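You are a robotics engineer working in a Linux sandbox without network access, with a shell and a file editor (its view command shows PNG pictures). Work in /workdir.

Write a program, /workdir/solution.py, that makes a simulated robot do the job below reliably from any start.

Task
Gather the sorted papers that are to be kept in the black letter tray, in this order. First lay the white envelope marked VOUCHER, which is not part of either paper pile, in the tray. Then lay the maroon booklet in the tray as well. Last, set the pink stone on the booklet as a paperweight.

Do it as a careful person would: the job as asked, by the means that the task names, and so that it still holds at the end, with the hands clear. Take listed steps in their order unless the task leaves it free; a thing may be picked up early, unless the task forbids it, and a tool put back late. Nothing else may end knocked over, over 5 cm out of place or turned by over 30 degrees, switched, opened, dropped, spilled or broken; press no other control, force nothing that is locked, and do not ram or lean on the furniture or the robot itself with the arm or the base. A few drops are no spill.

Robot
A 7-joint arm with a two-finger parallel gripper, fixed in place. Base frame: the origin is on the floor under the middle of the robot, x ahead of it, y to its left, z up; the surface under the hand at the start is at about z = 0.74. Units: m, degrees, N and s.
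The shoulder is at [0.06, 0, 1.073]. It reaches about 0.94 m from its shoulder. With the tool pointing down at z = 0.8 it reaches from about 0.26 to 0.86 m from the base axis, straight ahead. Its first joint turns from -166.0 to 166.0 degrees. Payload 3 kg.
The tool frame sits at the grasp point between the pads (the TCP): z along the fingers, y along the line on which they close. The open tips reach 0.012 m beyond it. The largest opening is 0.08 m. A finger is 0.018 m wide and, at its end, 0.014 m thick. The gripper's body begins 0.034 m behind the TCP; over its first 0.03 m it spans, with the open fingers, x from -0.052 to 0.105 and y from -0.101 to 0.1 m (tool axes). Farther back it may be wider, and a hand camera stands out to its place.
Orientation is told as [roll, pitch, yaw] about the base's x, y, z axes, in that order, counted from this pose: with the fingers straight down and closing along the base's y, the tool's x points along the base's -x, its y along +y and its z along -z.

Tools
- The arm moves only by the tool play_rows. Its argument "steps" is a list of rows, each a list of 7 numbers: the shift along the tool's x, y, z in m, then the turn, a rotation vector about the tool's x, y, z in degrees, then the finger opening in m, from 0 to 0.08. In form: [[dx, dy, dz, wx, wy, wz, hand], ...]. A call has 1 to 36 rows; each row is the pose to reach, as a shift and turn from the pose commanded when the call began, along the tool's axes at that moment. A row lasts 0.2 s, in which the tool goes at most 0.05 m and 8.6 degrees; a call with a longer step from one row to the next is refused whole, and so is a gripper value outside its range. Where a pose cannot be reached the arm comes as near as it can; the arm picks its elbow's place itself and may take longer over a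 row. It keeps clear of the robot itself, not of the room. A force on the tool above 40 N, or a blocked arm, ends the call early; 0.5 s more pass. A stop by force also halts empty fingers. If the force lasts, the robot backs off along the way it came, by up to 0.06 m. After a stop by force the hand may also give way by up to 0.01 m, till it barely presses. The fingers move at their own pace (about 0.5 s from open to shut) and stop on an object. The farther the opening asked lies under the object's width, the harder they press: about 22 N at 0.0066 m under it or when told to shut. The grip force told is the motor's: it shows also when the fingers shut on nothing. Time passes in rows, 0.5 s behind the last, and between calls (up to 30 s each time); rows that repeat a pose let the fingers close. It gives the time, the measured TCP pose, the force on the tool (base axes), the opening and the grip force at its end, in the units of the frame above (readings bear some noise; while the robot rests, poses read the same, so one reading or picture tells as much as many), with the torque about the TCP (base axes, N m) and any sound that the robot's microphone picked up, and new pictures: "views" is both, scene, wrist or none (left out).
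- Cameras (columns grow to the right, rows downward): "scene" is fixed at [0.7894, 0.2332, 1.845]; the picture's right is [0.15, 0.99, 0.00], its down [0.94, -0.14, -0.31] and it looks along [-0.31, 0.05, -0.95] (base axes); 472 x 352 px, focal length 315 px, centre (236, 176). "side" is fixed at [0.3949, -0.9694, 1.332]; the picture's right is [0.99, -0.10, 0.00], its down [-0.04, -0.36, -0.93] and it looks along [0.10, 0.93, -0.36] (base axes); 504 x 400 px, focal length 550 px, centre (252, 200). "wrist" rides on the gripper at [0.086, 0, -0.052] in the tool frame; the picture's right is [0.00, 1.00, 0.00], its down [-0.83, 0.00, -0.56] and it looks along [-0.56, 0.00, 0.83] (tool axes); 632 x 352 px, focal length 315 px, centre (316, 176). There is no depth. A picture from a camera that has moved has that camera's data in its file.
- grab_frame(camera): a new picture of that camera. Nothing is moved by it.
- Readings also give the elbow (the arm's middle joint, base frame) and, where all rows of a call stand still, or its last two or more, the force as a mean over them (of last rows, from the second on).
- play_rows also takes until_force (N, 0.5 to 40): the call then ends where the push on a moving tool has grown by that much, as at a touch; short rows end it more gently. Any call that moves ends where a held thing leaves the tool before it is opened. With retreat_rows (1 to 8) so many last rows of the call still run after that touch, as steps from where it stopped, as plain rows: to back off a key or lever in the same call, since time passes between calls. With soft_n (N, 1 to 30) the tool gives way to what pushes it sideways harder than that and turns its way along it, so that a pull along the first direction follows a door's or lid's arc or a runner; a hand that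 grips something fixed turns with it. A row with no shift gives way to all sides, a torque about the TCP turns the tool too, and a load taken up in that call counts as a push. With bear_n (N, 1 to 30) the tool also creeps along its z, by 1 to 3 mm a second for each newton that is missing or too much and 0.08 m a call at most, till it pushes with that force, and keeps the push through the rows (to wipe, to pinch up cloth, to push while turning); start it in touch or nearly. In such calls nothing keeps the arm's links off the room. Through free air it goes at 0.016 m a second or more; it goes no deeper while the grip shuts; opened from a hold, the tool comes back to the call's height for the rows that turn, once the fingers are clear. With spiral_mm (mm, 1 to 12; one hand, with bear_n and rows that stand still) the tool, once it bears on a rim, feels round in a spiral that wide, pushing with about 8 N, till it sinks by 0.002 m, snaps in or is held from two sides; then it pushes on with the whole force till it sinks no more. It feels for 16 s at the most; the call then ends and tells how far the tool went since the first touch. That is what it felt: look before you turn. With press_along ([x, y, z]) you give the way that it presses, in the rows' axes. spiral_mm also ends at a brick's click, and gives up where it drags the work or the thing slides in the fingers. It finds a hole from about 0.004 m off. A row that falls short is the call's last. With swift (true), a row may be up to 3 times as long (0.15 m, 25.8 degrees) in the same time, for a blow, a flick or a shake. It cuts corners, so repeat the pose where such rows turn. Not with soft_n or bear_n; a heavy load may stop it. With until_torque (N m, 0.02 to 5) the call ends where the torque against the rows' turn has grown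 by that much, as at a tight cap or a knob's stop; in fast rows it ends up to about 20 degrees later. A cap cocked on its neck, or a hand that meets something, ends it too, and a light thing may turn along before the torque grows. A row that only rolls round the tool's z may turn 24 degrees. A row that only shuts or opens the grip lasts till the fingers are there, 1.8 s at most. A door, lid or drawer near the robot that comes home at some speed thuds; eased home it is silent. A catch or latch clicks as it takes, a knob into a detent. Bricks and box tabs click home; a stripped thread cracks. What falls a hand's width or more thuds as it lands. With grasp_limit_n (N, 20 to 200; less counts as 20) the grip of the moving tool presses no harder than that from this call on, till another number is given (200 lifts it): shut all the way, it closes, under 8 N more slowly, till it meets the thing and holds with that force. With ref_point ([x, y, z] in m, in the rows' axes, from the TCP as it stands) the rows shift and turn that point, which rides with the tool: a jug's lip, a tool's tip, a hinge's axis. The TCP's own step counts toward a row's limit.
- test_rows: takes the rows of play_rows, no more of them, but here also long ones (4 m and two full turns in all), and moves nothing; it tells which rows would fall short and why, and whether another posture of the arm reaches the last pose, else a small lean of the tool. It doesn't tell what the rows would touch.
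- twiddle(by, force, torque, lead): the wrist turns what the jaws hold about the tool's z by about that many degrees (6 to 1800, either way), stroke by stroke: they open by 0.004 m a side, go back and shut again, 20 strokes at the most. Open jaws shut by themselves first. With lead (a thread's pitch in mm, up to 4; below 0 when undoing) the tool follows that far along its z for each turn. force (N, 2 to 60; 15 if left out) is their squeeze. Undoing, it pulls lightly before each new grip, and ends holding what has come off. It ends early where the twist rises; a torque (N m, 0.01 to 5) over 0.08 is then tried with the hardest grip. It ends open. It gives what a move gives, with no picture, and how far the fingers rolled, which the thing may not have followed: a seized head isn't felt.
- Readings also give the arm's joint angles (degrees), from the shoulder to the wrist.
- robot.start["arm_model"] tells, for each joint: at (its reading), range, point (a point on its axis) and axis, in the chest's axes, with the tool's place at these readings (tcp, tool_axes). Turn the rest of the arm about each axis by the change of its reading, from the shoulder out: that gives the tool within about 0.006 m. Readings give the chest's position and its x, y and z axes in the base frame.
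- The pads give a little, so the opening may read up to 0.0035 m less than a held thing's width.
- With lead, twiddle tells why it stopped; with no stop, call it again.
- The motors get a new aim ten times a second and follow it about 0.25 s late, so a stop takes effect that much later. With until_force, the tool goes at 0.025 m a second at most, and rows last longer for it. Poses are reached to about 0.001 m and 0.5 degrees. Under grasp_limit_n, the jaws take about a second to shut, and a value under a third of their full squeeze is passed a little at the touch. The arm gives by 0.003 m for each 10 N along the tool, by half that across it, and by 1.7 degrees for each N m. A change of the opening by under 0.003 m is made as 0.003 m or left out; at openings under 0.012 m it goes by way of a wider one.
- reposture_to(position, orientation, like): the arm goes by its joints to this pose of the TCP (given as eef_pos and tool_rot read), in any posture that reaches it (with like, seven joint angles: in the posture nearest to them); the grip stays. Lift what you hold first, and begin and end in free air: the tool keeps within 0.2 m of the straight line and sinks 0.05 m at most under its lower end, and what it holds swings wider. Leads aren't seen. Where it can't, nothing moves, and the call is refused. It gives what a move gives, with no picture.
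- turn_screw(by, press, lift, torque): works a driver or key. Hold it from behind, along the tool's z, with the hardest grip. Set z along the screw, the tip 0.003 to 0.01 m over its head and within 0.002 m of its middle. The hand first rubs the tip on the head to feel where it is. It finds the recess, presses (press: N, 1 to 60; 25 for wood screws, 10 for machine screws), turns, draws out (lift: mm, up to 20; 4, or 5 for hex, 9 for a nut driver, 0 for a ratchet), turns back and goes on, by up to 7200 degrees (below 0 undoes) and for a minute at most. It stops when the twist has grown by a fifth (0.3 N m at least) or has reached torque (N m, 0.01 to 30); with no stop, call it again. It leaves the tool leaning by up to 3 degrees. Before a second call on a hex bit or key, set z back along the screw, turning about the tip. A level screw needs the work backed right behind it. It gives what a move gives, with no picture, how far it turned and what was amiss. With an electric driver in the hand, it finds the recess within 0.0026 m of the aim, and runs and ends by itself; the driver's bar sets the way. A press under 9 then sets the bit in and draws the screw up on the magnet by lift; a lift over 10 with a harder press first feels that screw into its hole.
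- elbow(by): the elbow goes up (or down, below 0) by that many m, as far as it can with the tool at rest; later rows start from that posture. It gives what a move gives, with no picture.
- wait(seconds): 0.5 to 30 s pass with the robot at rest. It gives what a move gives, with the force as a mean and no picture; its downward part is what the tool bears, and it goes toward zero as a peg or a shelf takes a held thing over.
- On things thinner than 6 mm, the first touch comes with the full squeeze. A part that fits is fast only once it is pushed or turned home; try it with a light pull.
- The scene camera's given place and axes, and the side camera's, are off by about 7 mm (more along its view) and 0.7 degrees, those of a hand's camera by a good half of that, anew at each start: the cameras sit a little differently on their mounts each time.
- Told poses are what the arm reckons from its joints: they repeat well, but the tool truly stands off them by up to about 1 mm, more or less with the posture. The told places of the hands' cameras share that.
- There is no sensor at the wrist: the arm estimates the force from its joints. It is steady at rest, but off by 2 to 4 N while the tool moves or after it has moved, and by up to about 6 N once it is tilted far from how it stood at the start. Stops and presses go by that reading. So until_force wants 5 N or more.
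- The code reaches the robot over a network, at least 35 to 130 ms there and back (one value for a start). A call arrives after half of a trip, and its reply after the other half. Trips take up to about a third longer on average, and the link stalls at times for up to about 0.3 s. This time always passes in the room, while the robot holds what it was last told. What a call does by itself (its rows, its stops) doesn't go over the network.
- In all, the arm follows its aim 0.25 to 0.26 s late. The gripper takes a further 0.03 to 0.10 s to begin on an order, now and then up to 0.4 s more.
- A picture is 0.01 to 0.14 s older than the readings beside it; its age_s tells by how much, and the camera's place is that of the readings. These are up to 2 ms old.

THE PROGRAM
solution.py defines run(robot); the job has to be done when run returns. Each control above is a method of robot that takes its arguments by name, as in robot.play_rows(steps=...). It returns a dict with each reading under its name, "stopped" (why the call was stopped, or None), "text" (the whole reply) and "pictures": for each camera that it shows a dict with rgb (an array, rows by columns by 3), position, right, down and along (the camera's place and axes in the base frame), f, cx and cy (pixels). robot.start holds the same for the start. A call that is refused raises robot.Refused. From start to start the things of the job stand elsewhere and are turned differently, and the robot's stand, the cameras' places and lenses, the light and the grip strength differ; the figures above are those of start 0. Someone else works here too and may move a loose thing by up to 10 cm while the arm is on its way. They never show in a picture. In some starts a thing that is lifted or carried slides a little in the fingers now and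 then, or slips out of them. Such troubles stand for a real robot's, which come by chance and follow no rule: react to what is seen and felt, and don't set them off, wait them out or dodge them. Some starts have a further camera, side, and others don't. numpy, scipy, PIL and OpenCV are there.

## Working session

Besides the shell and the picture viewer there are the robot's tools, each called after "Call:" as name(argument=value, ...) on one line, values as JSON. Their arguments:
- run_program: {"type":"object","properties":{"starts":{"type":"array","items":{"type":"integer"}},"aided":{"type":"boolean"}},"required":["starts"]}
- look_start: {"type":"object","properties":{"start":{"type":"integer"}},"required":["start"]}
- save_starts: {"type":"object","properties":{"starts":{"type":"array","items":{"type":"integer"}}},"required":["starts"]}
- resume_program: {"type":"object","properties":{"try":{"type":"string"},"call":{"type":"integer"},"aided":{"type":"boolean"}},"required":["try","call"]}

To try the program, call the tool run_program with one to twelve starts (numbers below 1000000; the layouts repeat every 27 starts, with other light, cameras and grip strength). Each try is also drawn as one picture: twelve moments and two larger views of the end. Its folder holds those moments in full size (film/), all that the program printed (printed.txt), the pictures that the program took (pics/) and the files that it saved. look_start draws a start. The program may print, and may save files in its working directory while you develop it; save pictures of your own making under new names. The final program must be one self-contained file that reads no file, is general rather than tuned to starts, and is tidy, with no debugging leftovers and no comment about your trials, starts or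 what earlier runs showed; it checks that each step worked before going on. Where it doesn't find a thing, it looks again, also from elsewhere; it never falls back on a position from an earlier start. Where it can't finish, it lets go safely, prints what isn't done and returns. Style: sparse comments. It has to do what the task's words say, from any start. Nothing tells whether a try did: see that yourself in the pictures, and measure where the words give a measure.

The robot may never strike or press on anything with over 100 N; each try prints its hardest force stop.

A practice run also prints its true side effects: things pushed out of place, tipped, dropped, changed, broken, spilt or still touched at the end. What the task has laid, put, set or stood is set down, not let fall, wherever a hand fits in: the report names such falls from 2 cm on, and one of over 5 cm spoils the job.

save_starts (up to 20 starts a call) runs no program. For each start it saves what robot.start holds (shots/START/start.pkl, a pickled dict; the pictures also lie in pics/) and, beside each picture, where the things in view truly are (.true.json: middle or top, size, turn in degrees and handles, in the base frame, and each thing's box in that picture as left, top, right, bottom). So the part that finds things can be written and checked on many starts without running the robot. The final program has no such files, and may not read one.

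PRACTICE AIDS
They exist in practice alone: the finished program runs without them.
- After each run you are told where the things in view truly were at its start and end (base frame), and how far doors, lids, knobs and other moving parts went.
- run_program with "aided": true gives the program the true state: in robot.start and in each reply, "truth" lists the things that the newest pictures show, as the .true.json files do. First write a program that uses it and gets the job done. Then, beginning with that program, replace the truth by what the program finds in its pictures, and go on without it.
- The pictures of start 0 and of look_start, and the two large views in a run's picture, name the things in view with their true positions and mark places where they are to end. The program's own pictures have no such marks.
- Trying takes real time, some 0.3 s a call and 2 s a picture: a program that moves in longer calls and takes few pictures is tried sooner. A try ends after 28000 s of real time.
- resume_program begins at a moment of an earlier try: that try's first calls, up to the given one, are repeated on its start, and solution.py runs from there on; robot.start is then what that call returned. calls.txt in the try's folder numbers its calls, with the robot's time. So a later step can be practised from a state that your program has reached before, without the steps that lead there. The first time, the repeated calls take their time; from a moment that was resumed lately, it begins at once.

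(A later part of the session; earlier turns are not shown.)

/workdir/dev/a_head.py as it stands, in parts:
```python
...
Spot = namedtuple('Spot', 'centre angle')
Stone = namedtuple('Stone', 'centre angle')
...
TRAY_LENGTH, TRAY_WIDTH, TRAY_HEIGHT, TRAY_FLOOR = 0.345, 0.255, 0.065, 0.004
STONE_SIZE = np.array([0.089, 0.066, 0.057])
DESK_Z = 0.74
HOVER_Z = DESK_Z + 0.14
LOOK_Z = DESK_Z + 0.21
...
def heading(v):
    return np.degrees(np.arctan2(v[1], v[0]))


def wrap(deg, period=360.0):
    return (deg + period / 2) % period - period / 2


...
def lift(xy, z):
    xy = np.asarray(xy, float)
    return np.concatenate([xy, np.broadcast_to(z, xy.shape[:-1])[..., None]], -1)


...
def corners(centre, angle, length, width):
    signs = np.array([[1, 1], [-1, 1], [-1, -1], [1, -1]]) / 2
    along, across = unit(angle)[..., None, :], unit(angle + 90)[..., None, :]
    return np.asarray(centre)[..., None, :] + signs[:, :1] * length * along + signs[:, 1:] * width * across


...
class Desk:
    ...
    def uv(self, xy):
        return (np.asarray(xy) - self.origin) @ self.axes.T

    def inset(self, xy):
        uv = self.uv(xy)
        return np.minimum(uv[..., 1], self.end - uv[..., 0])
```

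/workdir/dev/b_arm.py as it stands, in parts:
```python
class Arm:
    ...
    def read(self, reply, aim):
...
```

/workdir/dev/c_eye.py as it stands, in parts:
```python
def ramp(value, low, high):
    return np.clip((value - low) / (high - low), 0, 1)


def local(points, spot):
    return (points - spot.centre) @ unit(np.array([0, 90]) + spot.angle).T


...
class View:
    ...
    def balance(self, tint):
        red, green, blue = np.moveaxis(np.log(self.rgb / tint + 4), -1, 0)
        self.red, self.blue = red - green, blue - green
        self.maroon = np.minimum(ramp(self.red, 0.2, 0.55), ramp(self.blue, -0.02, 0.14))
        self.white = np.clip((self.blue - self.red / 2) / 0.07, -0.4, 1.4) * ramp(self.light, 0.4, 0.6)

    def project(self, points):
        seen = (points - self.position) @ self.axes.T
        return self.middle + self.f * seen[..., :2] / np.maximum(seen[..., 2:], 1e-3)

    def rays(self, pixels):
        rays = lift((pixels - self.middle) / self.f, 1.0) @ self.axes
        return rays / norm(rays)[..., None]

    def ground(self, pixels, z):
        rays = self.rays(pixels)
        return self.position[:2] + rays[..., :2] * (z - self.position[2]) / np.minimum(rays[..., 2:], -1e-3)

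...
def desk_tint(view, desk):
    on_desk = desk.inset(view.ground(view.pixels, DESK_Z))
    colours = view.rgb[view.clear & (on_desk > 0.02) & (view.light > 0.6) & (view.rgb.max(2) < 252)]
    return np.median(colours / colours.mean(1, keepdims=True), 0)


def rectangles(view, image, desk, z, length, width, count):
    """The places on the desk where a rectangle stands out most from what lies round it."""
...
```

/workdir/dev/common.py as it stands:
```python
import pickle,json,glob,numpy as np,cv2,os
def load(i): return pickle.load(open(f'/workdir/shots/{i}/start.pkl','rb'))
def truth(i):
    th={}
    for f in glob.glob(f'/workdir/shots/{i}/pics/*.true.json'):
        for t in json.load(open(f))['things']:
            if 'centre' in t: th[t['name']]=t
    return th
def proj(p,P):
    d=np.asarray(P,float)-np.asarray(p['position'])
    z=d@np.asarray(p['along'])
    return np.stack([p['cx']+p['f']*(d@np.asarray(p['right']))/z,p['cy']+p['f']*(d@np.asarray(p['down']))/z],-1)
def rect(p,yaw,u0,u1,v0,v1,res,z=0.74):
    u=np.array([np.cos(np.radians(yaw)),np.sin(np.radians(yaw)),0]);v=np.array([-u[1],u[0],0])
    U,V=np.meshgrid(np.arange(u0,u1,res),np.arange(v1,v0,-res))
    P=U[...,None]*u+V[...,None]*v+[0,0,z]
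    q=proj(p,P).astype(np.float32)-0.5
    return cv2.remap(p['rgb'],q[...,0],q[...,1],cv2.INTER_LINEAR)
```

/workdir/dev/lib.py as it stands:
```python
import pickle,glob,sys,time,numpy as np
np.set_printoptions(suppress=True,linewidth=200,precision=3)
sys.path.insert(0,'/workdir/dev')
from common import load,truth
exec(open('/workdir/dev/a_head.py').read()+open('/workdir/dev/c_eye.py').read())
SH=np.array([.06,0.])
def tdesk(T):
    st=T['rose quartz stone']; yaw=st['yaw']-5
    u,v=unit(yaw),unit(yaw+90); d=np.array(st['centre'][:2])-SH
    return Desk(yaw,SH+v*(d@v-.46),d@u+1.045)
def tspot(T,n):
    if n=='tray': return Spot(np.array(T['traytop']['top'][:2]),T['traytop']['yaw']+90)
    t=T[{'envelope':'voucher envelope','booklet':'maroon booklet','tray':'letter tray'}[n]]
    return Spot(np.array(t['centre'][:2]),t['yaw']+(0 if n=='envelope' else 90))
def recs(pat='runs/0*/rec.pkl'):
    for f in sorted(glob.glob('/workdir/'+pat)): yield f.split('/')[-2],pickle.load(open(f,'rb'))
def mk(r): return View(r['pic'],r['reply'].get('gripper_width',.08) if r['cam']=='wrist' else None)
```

```bash
cd /workdir && cat > dev/s4.py <<'E'
from lib import *
ims=[]
for d,k in [a.split(':') for a in sys.argv[1:]]:
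    rec=pickle.load(open(glob.glob(f'/workdir/runs/{d}/rec.pkl')[0],'rb'))
    r=[r for r in rec if r['tag']=='survey'][0]; D=tdesk(r['T']); tint=desk_tint(mk(r),D)
    r=rec[int(k)]; v=mk(r); v.balance(tint)
    w=cv2.applyColorMap(np.clip(v.white*130+60,0,255).astype(np.uint8),cv2.COLORMAP_TURBO); w[~v.clear]//=3
    im=r['pic']['rgb'][:,:,::-1]
    hi=np.clip((im.astype(int)-205)*5,0,255).astype(np.uint8)
    ims.append(cv2.resize(np.hstack([im,hi,w]),None,fx=.8,fy=.8,interpolation=cv2.INTER_AREA))
cv2.imwrite('/workdir/dev/m1.png',np.vstack(ims))
E
python3 dev/s4.py 009_start3:3 009_start3:5 009_start3:15 010_start13:11 010_start13:20
```

```text
(no output)
```

View /workdir/dev/m1.png

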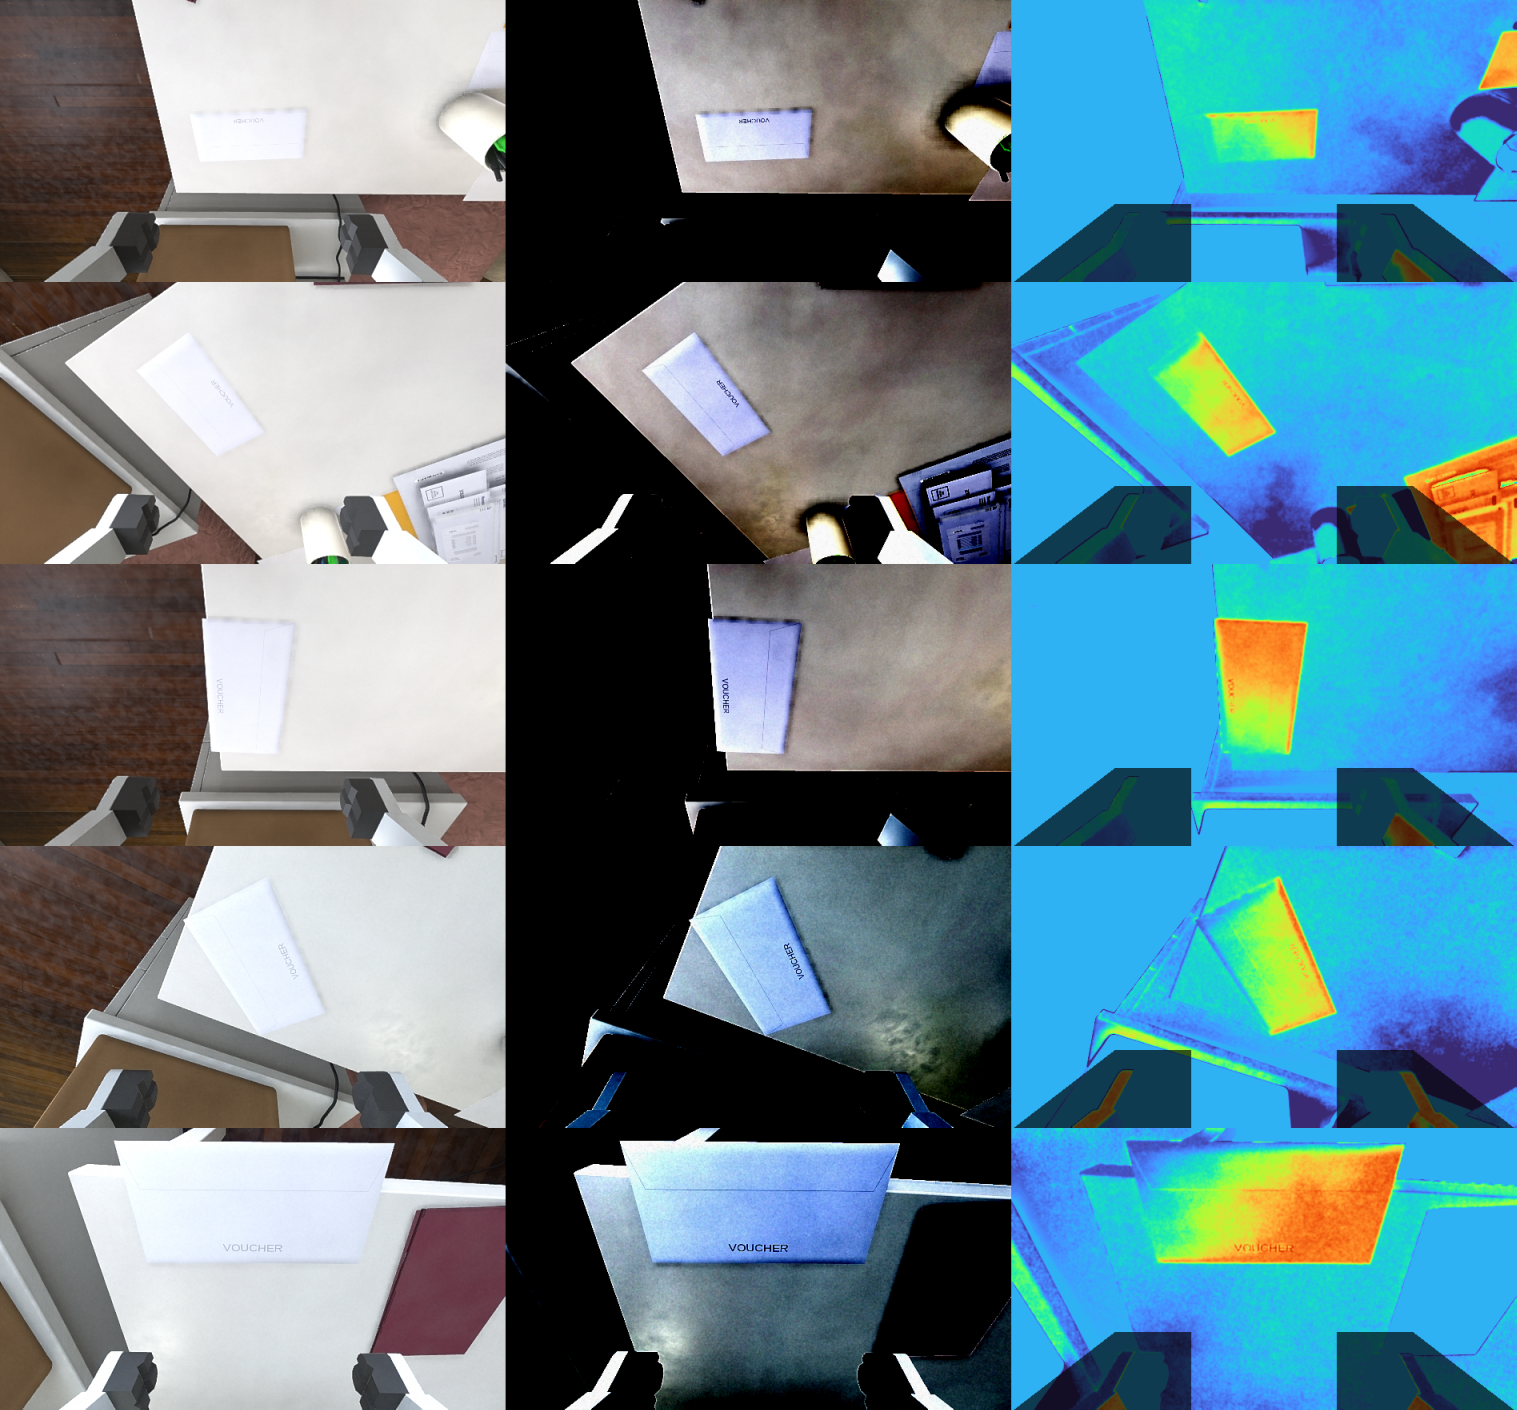

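```bash
cd /workdir && python3 - <<'E'
s=open('dev/c_eye.py').read()
s=s.replace("""        self.white = np.clip((self.blue - self.red / 2) / 0.07, -0.4, 1.4) * ramp(self.light, 0.4, 0.6)
""","""        # Paper is bluer than the desk, and its blue is the first to clip.
        bluer = (self.blue - self.red / 2) / 0.07 + 0.8 * ramp(self.rgb[..., 2], 246, 255)
        self.white = np.clip(bluer, -0.4, 1.4) * ramp(self.light, 0.4, 0.6)
        self.black = (1 - ramp(self.light, 0.35, 0.55)) * (1 - self.maroon)
""")
s+='''

def tray_faces(spot):
    """The tray's floor, long walls and back; the angle points to its open front."""
    foot = corners(*spot, TRAY_LENGTH, TRAY_WIDTH)
    low, high = lift(foot, DESK_Z), lift(foot, DESK_Z + TRAY_HEIGHT)
    return np.array([low] + [[low[i], low[i + 1], high[i + 1], high[i]] for i in range(3)])


def fit_tray(view, desk, spot):
    """Shifts the tray's silhouette onto the black of a picture. Gives the spot and the share that is black."""
    off_desk = desk.inset(view.ground(view.pixels, DESK_Z)) < 0
    weight = (view.clear * np.where(off_desk, view.black - 1, 2 * view.black - 1)).astype(np.float32)

    def cover(x):
        mask = np.zeros(weight.shape, np.uint8)
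        for face in view.project(tray_faces(Spot(x[:2], 300 * x[2]))):
            cv2.fillConvexPoly(mask, np.clip(face * 16, -1e6, 1e6).astype(np.int32), 1, shift=4)
        return mask

    fits = []
    for flip in (0, 180):
        x = np.r_[spot.centre, (spot.angle + flip) / 300]
        for size in (0.03, 0.008):
            fit = optimize.minimize(lambda x: -np.vdot(weight, cover(x)), x, method='Nelder-Mead', options=dict(
                initial_simplex=x + size * np.eye(4, 3), xatol=0.0004, fatol=50))
            x = fit.x
        fits.append(fit)
    x = min(fits, key=lambda fit: fit.fun).x
    inside = cover(x)
    ring = (cv2.dilate(inside, np.ones((21, 21))) > inside) & view.clear & ~off_desk
    inside = (inside > 0) & view.clear
    return Spot(x[:2], 300 * x[2]), view.black[inside].mean(), view.black[ring].mean(), inside.sum()
'''
open('dev/c_eye.py','w').write(s)
E
cat > dev/t_tray.py <<'E'
from lib import *
ims=[]
for n,rec in recs(sys.argv[1]):
    r=[r for r in rec if r['tag']=='survey'][0]; D=tdesk(r['T']); tint=desk_tint(mk(r),D)
    for k,r in enumerate(rec):
        if r['cam']!='wrist' or r['tag'] not in('tray','over','final'): continue
        v=mk(r); v.balance(tint); tr=tspot(r['T'],'tray'); t=time.time()
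        if r['tag']=='tray':
            c=list(rectangles(v,v.black*(D.inset(v.ground(v.pixels,DESK_Z))>0),D,DESK_Z+.02,TRAY_LENGTH,TRAY_WIDTH,2))
        else: c=[Spot(tr.centre+[.04,-.05],tr.angle+5)]
        for g in c:
            s,a,b,m=fit_tray(v,D,g)
            print(n,k,r['tag'],(local(g.centre,tr)*1000).round(),(local(s.centre,tr)*1000).round(),round(wrap(s.angle-tr.angle),1),round(a,2),round(b,2),m,round(time.time()-t,2))
        if r['tag']=='tray':
            im=r['pic']['rgb'][:,:,::-1].copy()
            for f in v.project(tray_faces(Spot(tr.centre,tr.angle+180))): cv2.polylines(im,[(f*16).astype(np.int32)],True,(0,255,0),1,cv2.LINE_AA,4)
            ims.append(im)
cv2.imwrite('/workdir/dev/m1.png',np.vstack([np.hstack(ims[k:k+3]) for k in range(0,len(ims)-2,3)]))
E
python3 dev/t_tray.py 'runs/0*/rec.pkl'
```

```text
009_start1 6 tray [10.  1.] [-1. -0.] -179.6 0.97 0.13 53530 0.16
009_start1 6 tray [-325.  241.] [-367.  326.] 89.6 0.68 0.06 6119 0.21
009_start1 16 over [64. -7.] [61. -4.] -0.2 0.98 0.12 85641 0.05
009_start1 30 over [64. -7.] [67. -3.] 0.3 0.38 0.15 81625 0.05
009_start1 39 final [64. -7.] [-2. -1.] -179.9 0.8 0.19 91406 0.05
009_start2 6 tray [ 33. -32.] [ 1. -5.] -179.8 0.94 0.03 54898 0.16
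009_start2 6 tray [489. -86.] [544. -95.] -63.8 0.77 0.09 15238 0.21
009_start2 20 over [-61. -19.] [-5. -5.] -179.3 0.94 0.04 101015 0.06
009_start2 36 over [-61. -19.] [-4. -5.] -179.4 0.46 0.1 99350 0.05
009_start2 45 final [-61. -19.] [ 0. -6.] 179.4 0.76 0.05 92065 0.04
009_start3 6 tray [-37.  -8.] [  2. -22.] -76.7 0.83 0.13 52729 0.15
009_start3 6 tray [-139. -400.] [-184. -479.] -81.7 0.71 0.04 10338 0.2
009_start3 20 over [-49.  41.] [-57.   7.] 179.3 0.98 0.38 87255 0.05
009_start3 32 over [-49.  41.] [-61.   6.] 179.7 0.43 0.41 84256 0.05
009_start3 41 final [-49.  41.] [-34.   5.] 172.1 0.66 0.03 124258 0.05
010_start10 6 tray [ 96. -14.] [-11. -12.] -70.6 0.84 0.39 44622 0.17
010_start10 6 tray [102. 377.] [188. 380.] 81.5 0.79 0.1 13777 0.21
010_start10 22 over [-14. -63.] [-5. -3.] -179.8 0.97 0.19 89125 0.05
010_start10 34 over [-14. -63.] [60. -3.] -0.1 0.41 0.19 84778 0.06
010_start10 43 final [-14. -63.] [2. 3.] -179.2 0.75 0.12 74603 0.04
010_start12 6 tray [22. -0.] [ 0. -2.] 179.1 0.96 0.11 55726 0.16
010_start12 6 tray [ 388. -150.] [ 390. -242.] 3.2 0.76 0.17 12289 0.2
010_start12 22 over [-64.   3.] [83. -1.] 0.8 0.93 0.4 102459 0.06
010_start12 34 over [-64.   3.] [-67.  -0.] 179.8 0.39 0.13 81855 0.05
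010_start12 43 final [-64.   3.] [-2. -7.] 178.9 0.77 0.17 87335 0.05
010_start13 6 tray [ 15. -31.] [1. 3.] 179.1 0.98 0.11 52904 0.16
010_start13 6 tray [ 348. -315.] [ 378. -355.] -94.1 0.77 0.11 17183 0.2
010_start13 22 over [-62.  16.] [87.  2.] -1.6 0.94 0.29 102678 0.06
010_start13 36 over [-62.  16.] [83.  2.] -1.7 0.45 0.35 101244 0.06
010_start13 45 final [-62.  16.] [-1.  4.] 178.3 0.75 0.22 90300 0.05
010_start4 6 tray [-30.  19.] [ -1. -43.] -89.8 0.82 0.24 53401 0.16
010_start4 6 tray [-223. -335.] [-252. -336.] -106.3 0.72 0.08 21856 0.2
010_start4 16 over [-32.  56.] [-13.   6.] -0.2 0.97 0.15 85121 0.05
010_start4 30 over [-32.  56.] [54.  6.] 4.6 0.43 0.39 97047 0.04
010_start4 39 final [-32.  56.] [-9.  2.] -179.9 0.64 0.08 77283 0.05
010_start5 6 tray [-7. -7.] [-8. -1.] -179.5 0.95 0.08 49173 0.16
010_start5 6 tray [-172. -369.] [-248. -373.] -101.3 0.74 0.07 14047 0.2
010_start5 22 over [15. 62.] [-3.  7.] 0.1 0.97 0.14 86845 0.05
010_start5 32 over [15. 62.] [-39.  25.] 169.9 0.45 0.39 90649 0.06
010_start5 41 final [15. 62.] [-13.  -1.] -179.1 0.73 0.13 78476 0.05
010_start6 6 tray [-23. -17.] [-3. -2.] -179.6 0.97 0.08 48382 0.16
010_start6 6 tray [-121. -415.] [-230. -435.] -92.9 0.74 0.08 10905 0.21
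010_start6 16 over [ 3. 64.] [-65.  13.] 176.6 0.98 0.21 85187 0.04
010_start6 28 over [ 3. 64.] [-72.   3.] -178.8 0.4 0.28 80142 0.05
010_start6 37 final [ 3. 64.] [-5. -3.] 179.8 0.72 0.05 81316 0.04
010_start7 6 tray [ 84. -34.] [-25. -47.] -88.8 0.9 0.29 41238 0.16
010_start7 6 tray [440. -11.] [ 433. -215.] 117.1 0.83 0.21 5706 0.2
010_start7 12 over [-64.  -4.] [ 1. -3.] -179.9 0.95 0.04 102412 0.05
010_start7 28 over [-64.  -4.] [-53.  -4.] -179.5 0.4 0.08 86589 0.05
010_start7 37 final [-64.  -4.] [-2. -1.] 179.1 0.79 0.21 88976 0.05
010_start9 6 tray [94. 20.] [-10. -19.] -71.4 0.82 0.35 47716 0.16
010_start9 6 tray [140. 447.] [205. 475.] 83.6 0.74 0.08 11443 0.2
010_start9 16 over [ -5. -64.] [57. -7.] 0.1 0.98 0.3 87227 0.05
010_start9 32 over [ -5. -64.] [60. -9.] -0.5 0.41 0.17 83716 0.05
010_start9 46 final [ -5. -64.] [ 3. -2.] -179.6 0.74 0.01 76015 0.04
```

View /workdir/dev/m1.png

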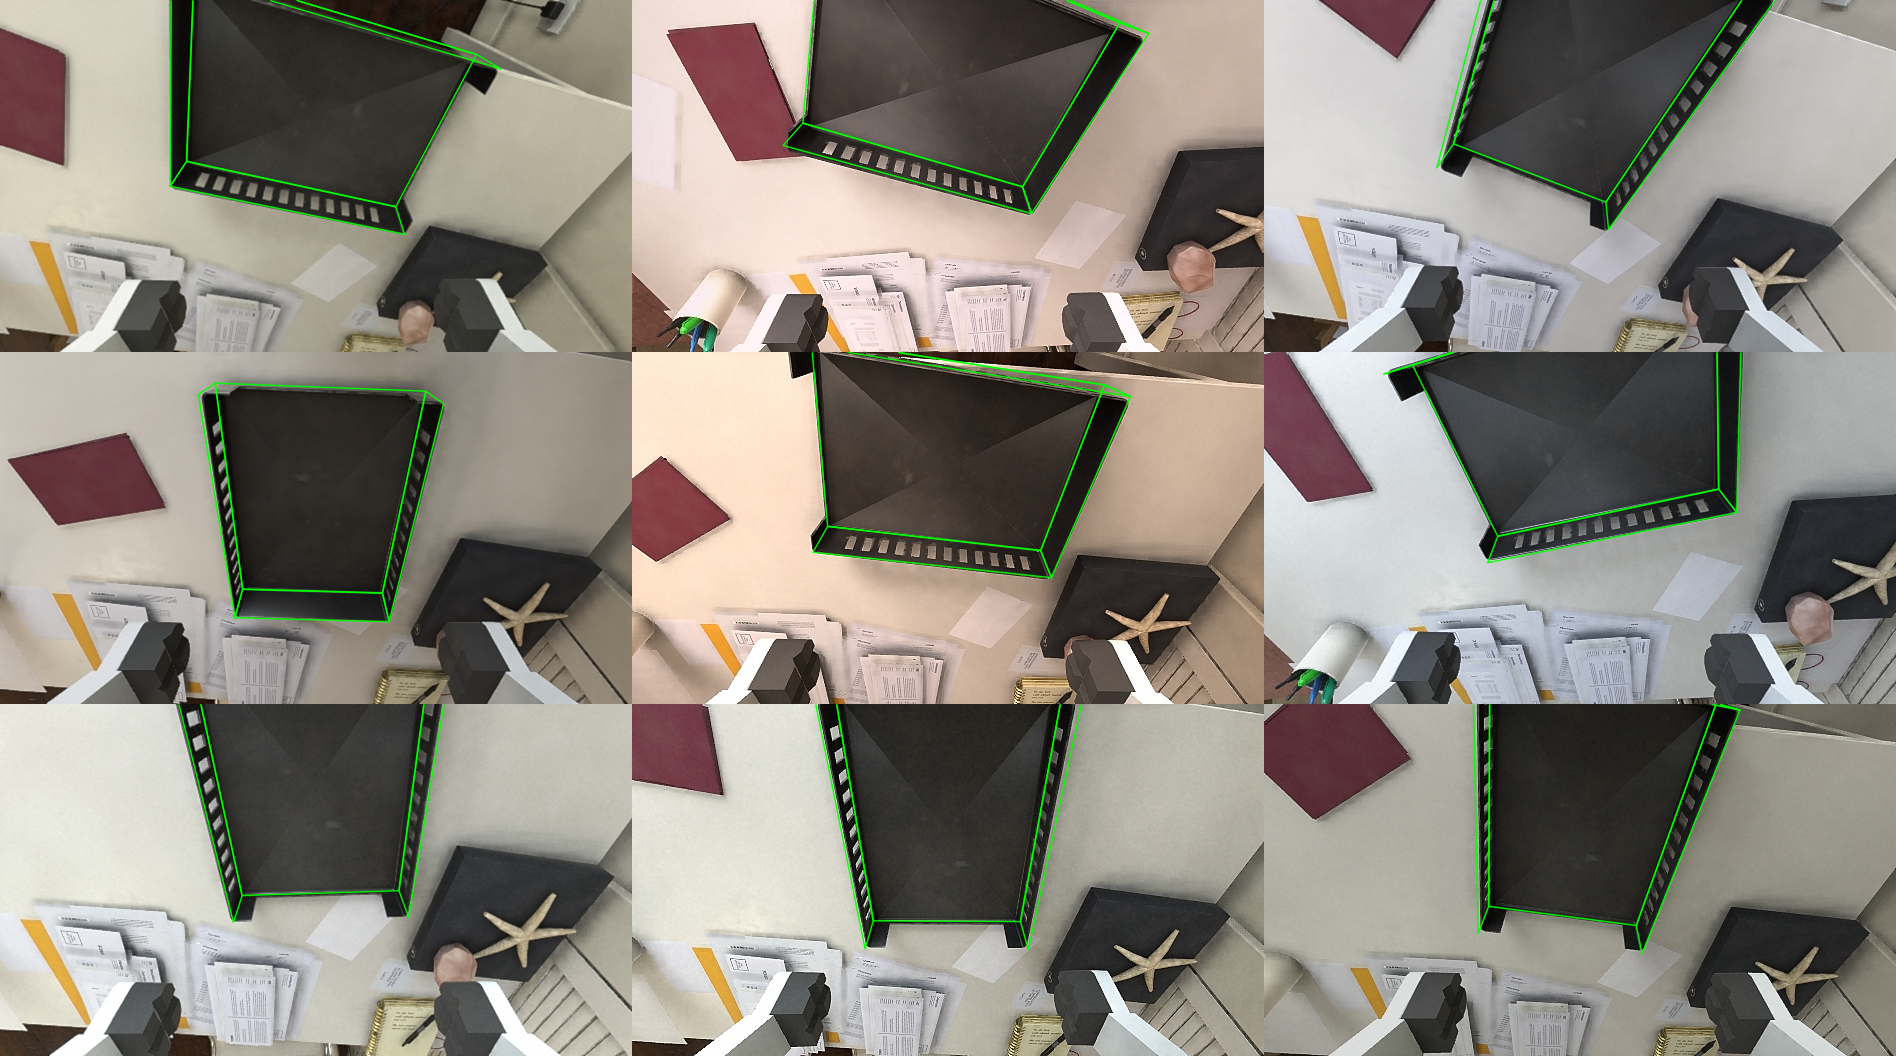

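```bash
cd /workdir && python3 - <<'E'
s=open('dev/c_eye.py').read()
a=s.index('def tray_faces')
s=s[:a]+'''def tray_faces(spot):
    """The tray's floor and walls; the spot's angle points to the open front."""
    a, b, c, d = corners(*spot, TRAY_LENGTH, TRAY_WIDTH)
    wall = np.array([a + 0.12 * (d - a), a, b, c, d, d + 0.12 * (a - d)])
    low, high = lift(wall, DESK_Z), lift(wall, DESK_Z + TRAY_HEIGHT)
    return np.array([low[1:5]] + [[low[i], low[i + 1], high[i + 1], high[i]] for i in range(5)])


def fit_tray(view, desk, guesses):
    """Shifts the tray's silhouette onto the black in a picture. Gives the spot and how well it fits."""
    on_desk = desk.inset(view.ground(view.pixels, DESK_Z)) > 0
    weight = (view.clear * (view.black * (1 + on_desk) - 1) * (1 - view.maroon)).astype(np.float32)

    def cover(x):
        mask = np.zeros(weight.shape, np.uint8)
        for face in view.project(tray_faces(Spot(x[:2], 300 * x[2]))):
            cv2.fillConvexPoly(mask, np.clip(face * 16, -1e6, 1e6).astype(np.int32), 1, shift=4)
        return mask

    def descend(x, size):
        options = dict(initial_simplex=x + size * np.eye(4, 3), xatol=0.0004, fatol=50)
        return optimize.minimize(lambda x: -np.vdot(weight, cover(x)), x, method='Nelder-Mead', options=options)

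    starts = [np.r_[spot.centre, spot.angle / 300] for spot in guesses]
    best = min((descend(descend(x, 0.03).x, 0.008) for x in starts), key=lambda fit: fit.fun)
    inside = (cover(best.x) > 0) & view.clear
    share = view.black[inside].sum() / max(inside.sum(), 1)
    gain = (-best.fun - np.vdot(weight, cover(starts[0]))) / weight.size
    return Spot(best.x[:2], 300 * best.x[2]), share, gain


def see_stone(view, desk, z):
    """The stone's silhouette on a level, or None."""
    places = view.ground(view.pixels, z)
    u, v = np.moveaxis(desk.uv(places), -1, 0)
    pink = (view.red > 0.1) & (view.red < 0.5) & (view.red + view.blue > 0.07) & (view.light > 0.25)
    pink &= view.clear & (u > desk.end - DESK_LENGTH) & (u < desk.end) & (v > 0) & (v < DESK_DEPTH)
    size = 2 * int(max(0.004 * view.f / (view.position[2] - z), 1)) + 1
    pink = cv2.morphologyEx(pink.astype(np.uint8), cv2.MORPH_OPEN, cv2.getStructuringElement(cv2.MORPH_ELLIPSE, (size, size)))
    best = None
    for contour in cv2.findContours(pink, cv2.RETR_EXTERNAL, cv2.CHAIN_APPROX_SIMPLE)[0]:
        hull = cv2.convexHull(contour)
        if len(hull) < 4 or cv2.contourArea(contour) < 0.6 * cv2.contourArea(hull):
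            continue
        m = cv2.moments((1000 * view.ground(hull[:, 0], z)).astype(np.float32))
        area = 1e-6 * m['m00'] * -view.rays(hull[:, 0].mean(0))[2]
        if 0.25 < area / STONE_AREA < 2.2 and (best is None or area > best[0]):
            centre = np.array([m['m10'], m['m01']]) / m['m00'] / 1000
            best = area, Stone(lift(centre, z), heading([m['mu20'] - m['mu02'], 2 * m['mu11']]) / 2)
    return best and best[1]+(best[0],)
'''
open('dev/c_eye.py','w').write(s)
s=open('dev/a_head.py').read()
s=s.replace("DESK_Z = 0.74\n","STONE_AREA = 0.0048\nDESK_LENGTH, DESK_DEPTH, DESK_Z = 1.22, 0.8, 0.74\n")
open('dev/a_head.py','w').write(s)
E
cat > dev/t_tray.py <<'E'
from lib import *
for n,rec in recs(sys.argv[1]):
    r=[r for r in rec if r['tag']=='survey'][0]; D=tdesk(r['T']); tint=desk_tint(mk(r),D)
    o=[]
    for k,r in enumerate(rec):
        if r['cam']!='wrist' or r['tag'] not in('tray','over','final'): continue
        v=mk(r); v.balance(tint); tr=tspot(r['T'],'tray'); tr=Spot(tr.centre,tr.angle+180); t=time.time()
        if r['tag']=='tray':
            g=next(rectangles(v,v.black*(D.inset(v.ground(v.pixels,DESK_Z))>0),D,DESK_Z+.02,TRAY_LENGTH,TRAY_WIDTH,2))
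            s,a,b=fit_tray(v,D,[Spot(g.centre,x) for x in range(0,360,45)])
            o.append(f"{(local(s.centre,tr)*1000).round()} {wrap(s.angle-tr.angle):.1f} {a:.2f} {time.time()-t:.1f}s")
        else:
            for off in ([0,0],[.04,-.04]):
                s,a,b=fit_tray(v,D,[Spot(tr.centre+off,tr.angle)])
                o.append(f"{r['tag'][0]}{(local(s.centre,tr)*1000).round()} {wrap(s.angle-tr.angle):.0f} g{b:.3f}")
    print(n,' | '.join(o))
E
python3 dev/t_tray.py 'runs/0*/rec.pkl'
cat > dev/t_stone.py <<'E'
from lib import *
for n,rec in recs(sys.argv[1]):
    r=[r for r in rec if r['tag']=='survey'][0]; D=tdesk(r['T']); tint=desk_tint(mk(r),D)
    o=[]
    for k,r in enumerate(rec):
        if r['cam']=='side' or r['tag'] in ('stoneheld','over','open'): continue
        v=mk(r); v.balance(tint if r['cam']=='wrist' else desk_tint(v,D)); t=r['T'].get('rose quartz stone')
        if t is None: continue
        c=np.array(t['centre'])
        s=see_stone(v,D,c[2])
        if s: o.append(f"{r['tag'][:6]}{r['cam'][0]} {(D.axes@(s[0]-c)[:2]*1000).round()} {wrap(s[1]-t['yaw']-90,180):.0f} {s[2]*1e4:.0f}")
        elif r['tag'] in('stone','stonehover','final') or r['cam']=='scene': o.append(r['tag']+r['cam'][0]+' MISS')
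    print(n,' | '.join(o))
E
python3 dev/t_stone.py 'runs/0*/rec.pkl'
```

```text
009_start1 [ 1. -0.] 0.3 0.97 0.2s | o[-4.  4.] -1 g0.003 | o[-4.  4.] -1 g0.054 | o[25.  2.] -0 g0.001 | o[23.  4.] -2 g0.049 | f[ 1. -1.] -0 g0.001 | f[ 1. -1.] -0 g0.098
009_start2 [-1.  5.] 0.5 0.93 0.2s | o[5. 4.] 1 g0.004 | o[5. 4.] 1 g0.042 | o[4. 5.] 1 g0.004 | o[4. 5.] 1 g0.047 | f[-1.  6.] 0 g0.010 | f[-1.  8.] 0 g0.125
009_start3 [9. 2.] 0.7 0.96 0.2s | o[58. -6.] -0 g0.018 | o[58. -7.] -1 g0.016 | o[60. -7.] -1 g0.008 | o[61. -6.] -1 g0.007 | f[33. -5.] -9 g0.017 | f[34. -6.] -9 g0.055
010_start10 [-2. -3.] 0.0 0.97 0.2s | o[3. 6.] -3 g0.003 | o[4. 6.] -2 g0.016 | o[-5.  3.] -1 g0.001 | o[-5.  3.] -1 g0.011 | f[-2. -4.] 1 g0.003 | f[-2. -3.] 1 g0.142
010_start12 [-1.  3.] -0.7 0.96 0.2s | o[3. 1.] 1 g0.002 | o[3. 1.] 1 g0.033 | o[3. 2.] 1 g0.002 | o[3. 1.] 0 g0.037 | f[1. 6.] -1 g0.008 | f[1. 7.] -1 g0.112
010_start13 [-1. -2.] -0.5 0.97 0.3s | o[ 1. -4.] -1 g0.001 | o[ 1. -3.] -1 g0.030 | o[ 1. -4.] -1 g0.001 | o[ 1. -4.] -1 g0.025 | f[-0. -3.] -1 g0.002 | f[-0. -2.] -1 g0.119
010_start4 [ 5. -2.] 0.1 0.97 0.2s | o[7. 1.] 7 g0.002 | o[67. -6.] -0 g0.015 | o[ 9. -1.] 4 g0.001 | o[-20.  -4.] 5 g0.003 | f[ 8. -2.] 0 g0.006 | f[ 7. -2.] 0 g0.131
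010_start5 [5. 0.] 0.3 0.95 0.2s | o[26.  1.] 6 g0.004 | o[-10. -48.] 8 g0.000 | o[19. -8.] -1 g0.003 | o[ 37. -27.] -11 g0.004 | f[13.  2.] 1 g0.012 | f[13. -2.] 1 g0.156
010_start6 [2. 2.] 0.8 0.96 0.2s | o[74. -4.] 1 g0.018 | o[  6. -56.] 3 g0.000 | o[71. -4.] 0 g0.005 | o[71. -4.] 0 g0.006 | f[4. 4.] 1 g0.002 | f[5. 4.] 1 g0.147
010_start7 [-3.  2.] 0.3 0.95 0.2s | o[-1.  3.] 0 g0.002 | o[-1.  3.] 0 g0.031 | o[-1.  3.] -0 g0.001 | o[-1.  3.] -0 g0.016 | f[-2.  1.] -0 g0.001 | f[-2.  1.] -0 g0.115
010_start9 [-4.  2.] 0.3 0.96 0.3s | o[1. 9.] -3 g0.002 | o[2. 9.] -2 g0.015 | o[-4.  9.] -2 g0.002 | o[-3. 10.] -3 g0.009 | f[-4.  2.] 1 g0.007 | f[-4.  1.] 1 g0.127
009_start1 starts [  4. -17.] -9 40 | startw [1014.  -54.] -7 58 | surveyw [1014.   36.] -12 60 | surveys [  4. -17.] -9 40 | surveyw [1019.  -69.] -7 45 | findw [1013.  -71.] -5 39 | hoverw [1032. -112.] -10 14 | findw [1014.  -69.] -5 40 | findw [1007. -128.] -41 20 | findw [1008. -128.] -40 20 | findw [1007. -129.] -40 19 | findw [1007. -123.] -40 22 | findw [1007. -124.] -41 22 | stonew [-3. -1.] 8 41 | stonew [-1.  1.] -11 45 | stonehw [-1.  2.] 0 43 | finalw [-2. 11.] 2 45
009_start2 starts [ 0. -4.] -5 39 | startw [16. -5.] -7 26 | surveyw [1011.   87.] -18 43 | surveys [ 1. -4.] -4 41 | surveyw [1009.  -72.] -7 47 | trayw [1. 7.] 25 40 | findw [1001. -109.] -42 20 | findw [ 999. -100.] -43 20 | findw [ 999. -104.] -44 20 | findw [ 998. -101.] -45 19 | findw [ 999. -102.] -45 19 | stonew [ 1. -5.] 4 40 | stonew [ 1. -4.] -10 43 | stonehw [-0. -5.] -3 38 | finalw [ 1. 15.] -3 44
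009_start3 starts [1023.   96.] -8 73 | startw [0. 9.] 6 39 | surveyw [1018.   26.] -11 58 | surveys [1023.   92.] -7 77 | surveyw [1021.  -70.] -9 44 | findw [1017. -133.] -31 17 | hoverw [1005. -112.] -42 14 | findw [1016. -134.] -33 17 | findw [1019. -133.] -31 16 | findw [1020. -132.] -29 17 | findw [1010. -130.] -37 20 | findw [1011. -131.] -37 19 | findw [1010. -133.] -39 19 | findw [1009. -131.] -37 19 | findw [1010. -131.] -38 19 | stonew [1. 0.] 5 39 | stonew [-1. -1.] -11 41 | stonehw [-1.  1.] -2 34 | finalw [-2.  1.] -1 40
010_start10 starts [ 9. 15.] 13 38 | startw [ 999. -121.] -6 27 | surveyw [1011.   88.] -17 44 | surveys [ 9. 16.] 7 39 | surveyw [1010.  -75.] -8 45 | findw [1001. -115.] -41 23 | findw [1000. -114.] -41 24 | findw [1001. -114.] -40 23 | findw [ 997. -104.] -44 20 | findw [ 997. -103.] -44 20 | stonew [-3.  2.] 6 43 | stonew [0. 4.] -11 46 | stonehw [-2.  2.] -0 39 | finalw [-0.  4.] -0 45
010_start12 starts [-28.   7.] -0 37 | startw [ 2. 12.] -2 41 | surveys [-26.   6.] 20 40 | stonew [-2. -4.] 5 42 | stonew [-1. -2.] -17 42 | stonehw [-1. -4.] -3 40 | finalw [-1. 14.] -4 41
010_start13 starts [ -6. -13.] 3 37 | startw [1018. -130.] -12 35 | surveyw [1014.  136.] -20 23 | surveys [ -6. -13.] -2 37 | surveyw [998. -60.] -16 22 | trayw [-1.  3.] 26 37 | findw [1010. -131.] -40 17 | findw [1010. -129.] -39 18 | findw [1009. -131.] -39 18 | hoverw [ 685. -444.] 77 14 | stonew [ 3. -0.] 7 41 | stonew [5. 2.] -13 44 | stonehw [-0.  6.] -18 24 | finalw [0. 7.] -2 45
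010_start4 starts [10. -1.] 13 43 | startw [1016. -146.] -38 14 | surveyw [1005.  119.] -25 34 | surveys [10. -0.] -8 43 | surveyw [1003.  -59.] -15 25 | findw [ 997. -103.] -44 21 | findw [ 997. -100.] -44 20 | findw [ 998. -103.] -44 21 | stonew [-3.  0.] 7 42 | stonew [-0.  3.] -12 45 | stonehw [-5. 10.] -23 24 | finalw [3. 1.] -2 47
010_start5 starts [-10.  -3.] -52 29 | surveyw [1007.   85.] -19 50 | surveys [-6. -9.] 36 39 | surveyw [1008.  -73.] -8 50 | hoverw [1001. -164.] -40 12 | findw [1006. -135.] -42 22 | findw [1005. -136.] -43 22 | findw [1006. -136.] -43 22 | findw [ 992. -107.] -45 22 | findw [ 994. -106.] -45 22 | stonew [ 1. -1.] 6 37 | stonew [-2. -1.] -12 39 | stonehw [-0.  6.] -71 20 | finalw [1. 8.] 0 41
010_start6 starts [2. 4.] 30 46 | surveyw [1008.   91.] -19 48 | surveys [2. 4.] 28 45 | surveyw [1007.  -74.] -8 50 | findw [1016. -119.] -26 24 | findw [1016. -124.] -28 23 | findw [1003. -119.] -41 24 | findw [1003. -120.] -41 24 | findw [1003. -120.] -42 24 | findw [ 995. -102.] -45 21 | findw [ 996. -105.] -44 22 | stonew [4. 2.] 7 40 | stonew [4. 3.] -12 43 | stonehw [4. 2.] -1 38 | finalw [-2.  5.] -3 41
010_start7 starts [1. 2.] -72 34 | startw [ 986. -101.] 1 20 | surveyw [1015.   26.] -11 62 | surveys [1. 0.] -62 35 | surveyw [1018.  -67.] -8 48 | findw [1010. -126.] -40 17 | findw [1010. -128.] -41 16 | findw [1009. -121.] -40 18 | findw [1008. -123.] -41 17 | stonew [-1. -3.] 6 45 | stonew [5. 1.] -12 49 | stonehw [ 2. -1.] -5 49 | finalw [-3.  8.] 5 48
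010_start9 starts [-7.  5.] -30 39 | startw [1002.  -26.] -7 60 | surveyw [1012.   28.] -12 74 | surveys [-7.  3.] 3 42 | surveyw [1020.  -73.] -8 46 | findw [1009.  -86.] -5 37 | findw [1009.  -86.] -5 37 | findw [1005. -133.] -42 22 | findw [1005. -132.] -42 23 | findw [1005. -132.] -41 23 | findw [1004. -128.] -43 25 | findw [1004. -128.] -42 24 | stonew [-4.  2.] 5 42 | stonew [-2.  5.] -11 45 | stonehw [-2.  5.] -4 45 | stonew [-4.  2.] 4 42 | stonew [-2.  5.] -10 45 | stonehw [-2.  4.] -5 42 | finalw [3. 4.] -3 45
```

```bash
cd /workdir && cat > dev/s5.py <<'E'
from lib import *
ims=[]
for d in sys.argv[1:]:
    rec=pickle.load(open(glob.glob(f'/workdir/runs/{d}/rec.pkl')[0],'rb'))
    r=[r for r in rec if r['tag']=='survey'][0]; D=tdesk(r['T']); tint=desk_tint(mk(r),D)
    r=[r for r in rec if r['tag']=='stonehover'][0]; v=mk(r); v.balance(tint)
    im=r['pic']['rgb'][:,:,::-1]
    m=np.dstack([(v.red>.1)&(v.red<.5),v.red+v.blue>.07,v.light>.25]).astype(np.uint8)*255; m[~v.clear]//=3
    ims.append(cv2.resize(np.hstack([im,m]),None,fx=.8,fy=.8,interpolation=cv2.INTER_AREA))
cv2.imwrite('/workdir/dev/m1.png',np.vstack(ims))
E
python3 dev/s5.py 010_start4 010_start5 010_start13 009_start3
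```

```text
(no output)
```

View /workdir/dev/m1.png

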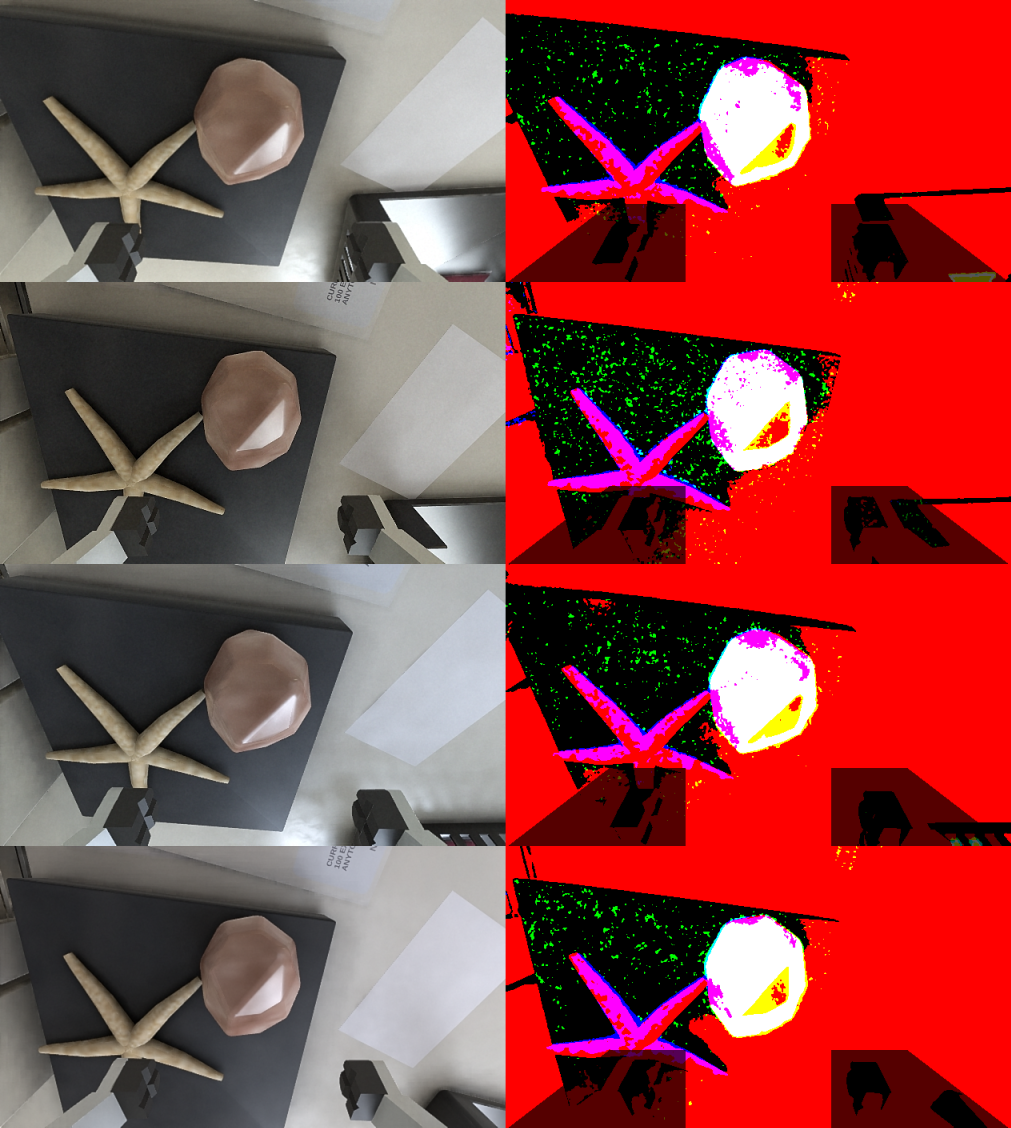

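```bash
cd /workdir && python3 - <<'E'
s=open('dev/c_eye.py').read()
a=s.index('def see_stone')
s=s[:a]+'''def see_stone(view, desk, z):
    """The stone's silhouette on a level, or None."""
    u, v = np.moveaxis(desk.uv(view.ground(view.pixels, z)), -1, 0)
    on_desk = (desk.inset(view.ground(view.pixels, DESK_Z)) > 0) & (u > desk.end - DESK_LENGTH) & (v < DESK_DEPTH)
    pink = (view.red > 0.1) & (view.red < 0.5) & (view.red + view.blue > 0.03) & (view.light > 0.25)
    pink = ndimage.median_filter(pink & on_desk & view.clear, 3)
    size = 2 * int(max(0.004 * view.f / (view.position[2] - z), 1)) + 1
    pink |= ndimage.binary_fill_holes(pink) & (view.red < 0.3) & (view.light > 0.5)
    pink = cv2.morphologyEx(pink.astype(np.uint8), cv2.MORPH_OPEN, cv2.getStructuringElement(cv2.MORPH_ELLIPSE, (size, size)))
    best = None
    for contour in cv2.findContours(pink, cv2.RETR_EXTERNAL, cv2.CHAIN_APPROX_SIMPLE)[0]:
        hull = cv2.convexHull(contour)
        if len(hull) < 4 or cv2.contourArea(contour) < 0.6 * cv2.contourArea(hull):
            continue
        m = cv2.moments((1000 * view.ground(hull[:, 0], z)).astype(np.float32))
        area = 1e-6 * m['m00'] * -view.rays(hull[:, 0].mean(0))[2]
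        if 0.3 < area / STONE_AREA < 2.2 and (best is None or area > best[0]):
            centre = np.array([m['m10'], m['m01']]) / m['m00'] / 1000
            best = area, Stone(lift(centre, z), heading([m['mu20'] - m['mu02'], 2 * m['mu11']]) / 2)
    return best and best[1]+(best[0],)
'''
open('dev/c_eye.py','w').write(s)
E
sed -i 's/^STONE_AREA = .*/STONE_AREA = 0.0044/' dev/a_head.py
python3 dev/t_stone.py 'runs/0*/rec.pkl'
```

```text
009_start1 starts [  3. -16.] -7 43 | surveys [  3. -15.] -8 43 | stonew [-4. -1.] 4 44 | stonew [-2.  1.] -11 46 | stonehw [-2.  2.] -4 46 | finalw [-1.  9.] 5 49
009_start2 starts [-0. -3.] -13 42 | startw [16. -5.] -7 26 | surveys [ 0. -4.] -7 43 | trayw [-1.  8.] 25 42 | stonew [ 1. -5.] 3 41 | stonew [ 1. -4.] -10 44 | stonehw [-1. -5.] -7 39 | finalw [ 1. 12.] -2 47
009_start3 starts [-7. 18.] 0 42 | startw [-0. 10.] 6 40 | surveys [-7. 18.] -1 42 | stonew [1. 1.] 2 40 | stonew [-1. -1.] -11 42 | stonehw [-2.  1.] -7 36 | finalw [-2.  1.] -1 40
010_start10 starts [ 8. 17.] 7 41 | surveys [ 8. 17.] 4 41 | stonew [-3.  3.] 3 44 | stonew [0. 4.] -11 47 | stonehw [-2.  4.] -7 42 | finalw [-0.  4.] -0 47
010_start12 starts [-28.   7.] -3 38 | startw [ 1. 12.] -2 42 | surveys [-26.   6.] 17 41 | stonew [-2. -3.] 4 43 | stonew [-1. -1.] -16 44 | stonehw [-1. -3.] -6 43 | finalw [0. 9.] 1 48
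010_start13 starts [ -7. -13.] -6 37 | surveys [ -7. -12.] -6 37 | trayw [-1.  2.] 27 39 | stonew [3. 1.] 3 43 | stonew [5. 2.] -13 45 | stonehw [2. 1.] -6 38 | finalw [0. 5.] -3 47
010_start4 starts [10.  1.] 3 45 | surveys [10.  1.] -7 45 | stonew [-4.  1.] 4 45 | stonew [-1.  4.] -11 47 | stonehw [-3.  4.] -8 39 | finalw [3. 1.] -2 48
010_start5 starts [-11.  -1.] -19 33 | surveys [-7. -7.] 22 42 | stonew [1. 0.] 4 39 | stonew [-3.  0.] -9 41 | stonehw [-2.  1.] -6 35 | finalw [1. 6.] -1 44
010_start6 starts [2. 5.] 24 48 | surveys [2. 6.] 22 47 | stonew [4. 2.] 4 42 | stonew [4. 4.] -11 44 | stonehw [3. 2.] -4 40 | finalw [-1.  2.] -0 46
010_start7 starts [1. 1.] -57 39 | surveys [0. 2.] -48 37 | stonew [-1. -2.] 3 46 | stonew [5. 1.] -11 50 | stonehw [ 2. -0.] -5 50 | finalw [-3.  8.] 5 49
010_start9 starts [-7.  4.] -29 41 | surveys [-7.  3.] -3 45 | stonew [-4.  3.] 4 43 | stonew [-2.  5.] -11 45 | stonehw [-3.  6.] -5 46 | stonew [-4.  3.] 4 44 | stonew [-2.  5.] -10 46 | stonehw [-2.  4.] -6 43 | finalw [3. 3.] -2 48
```

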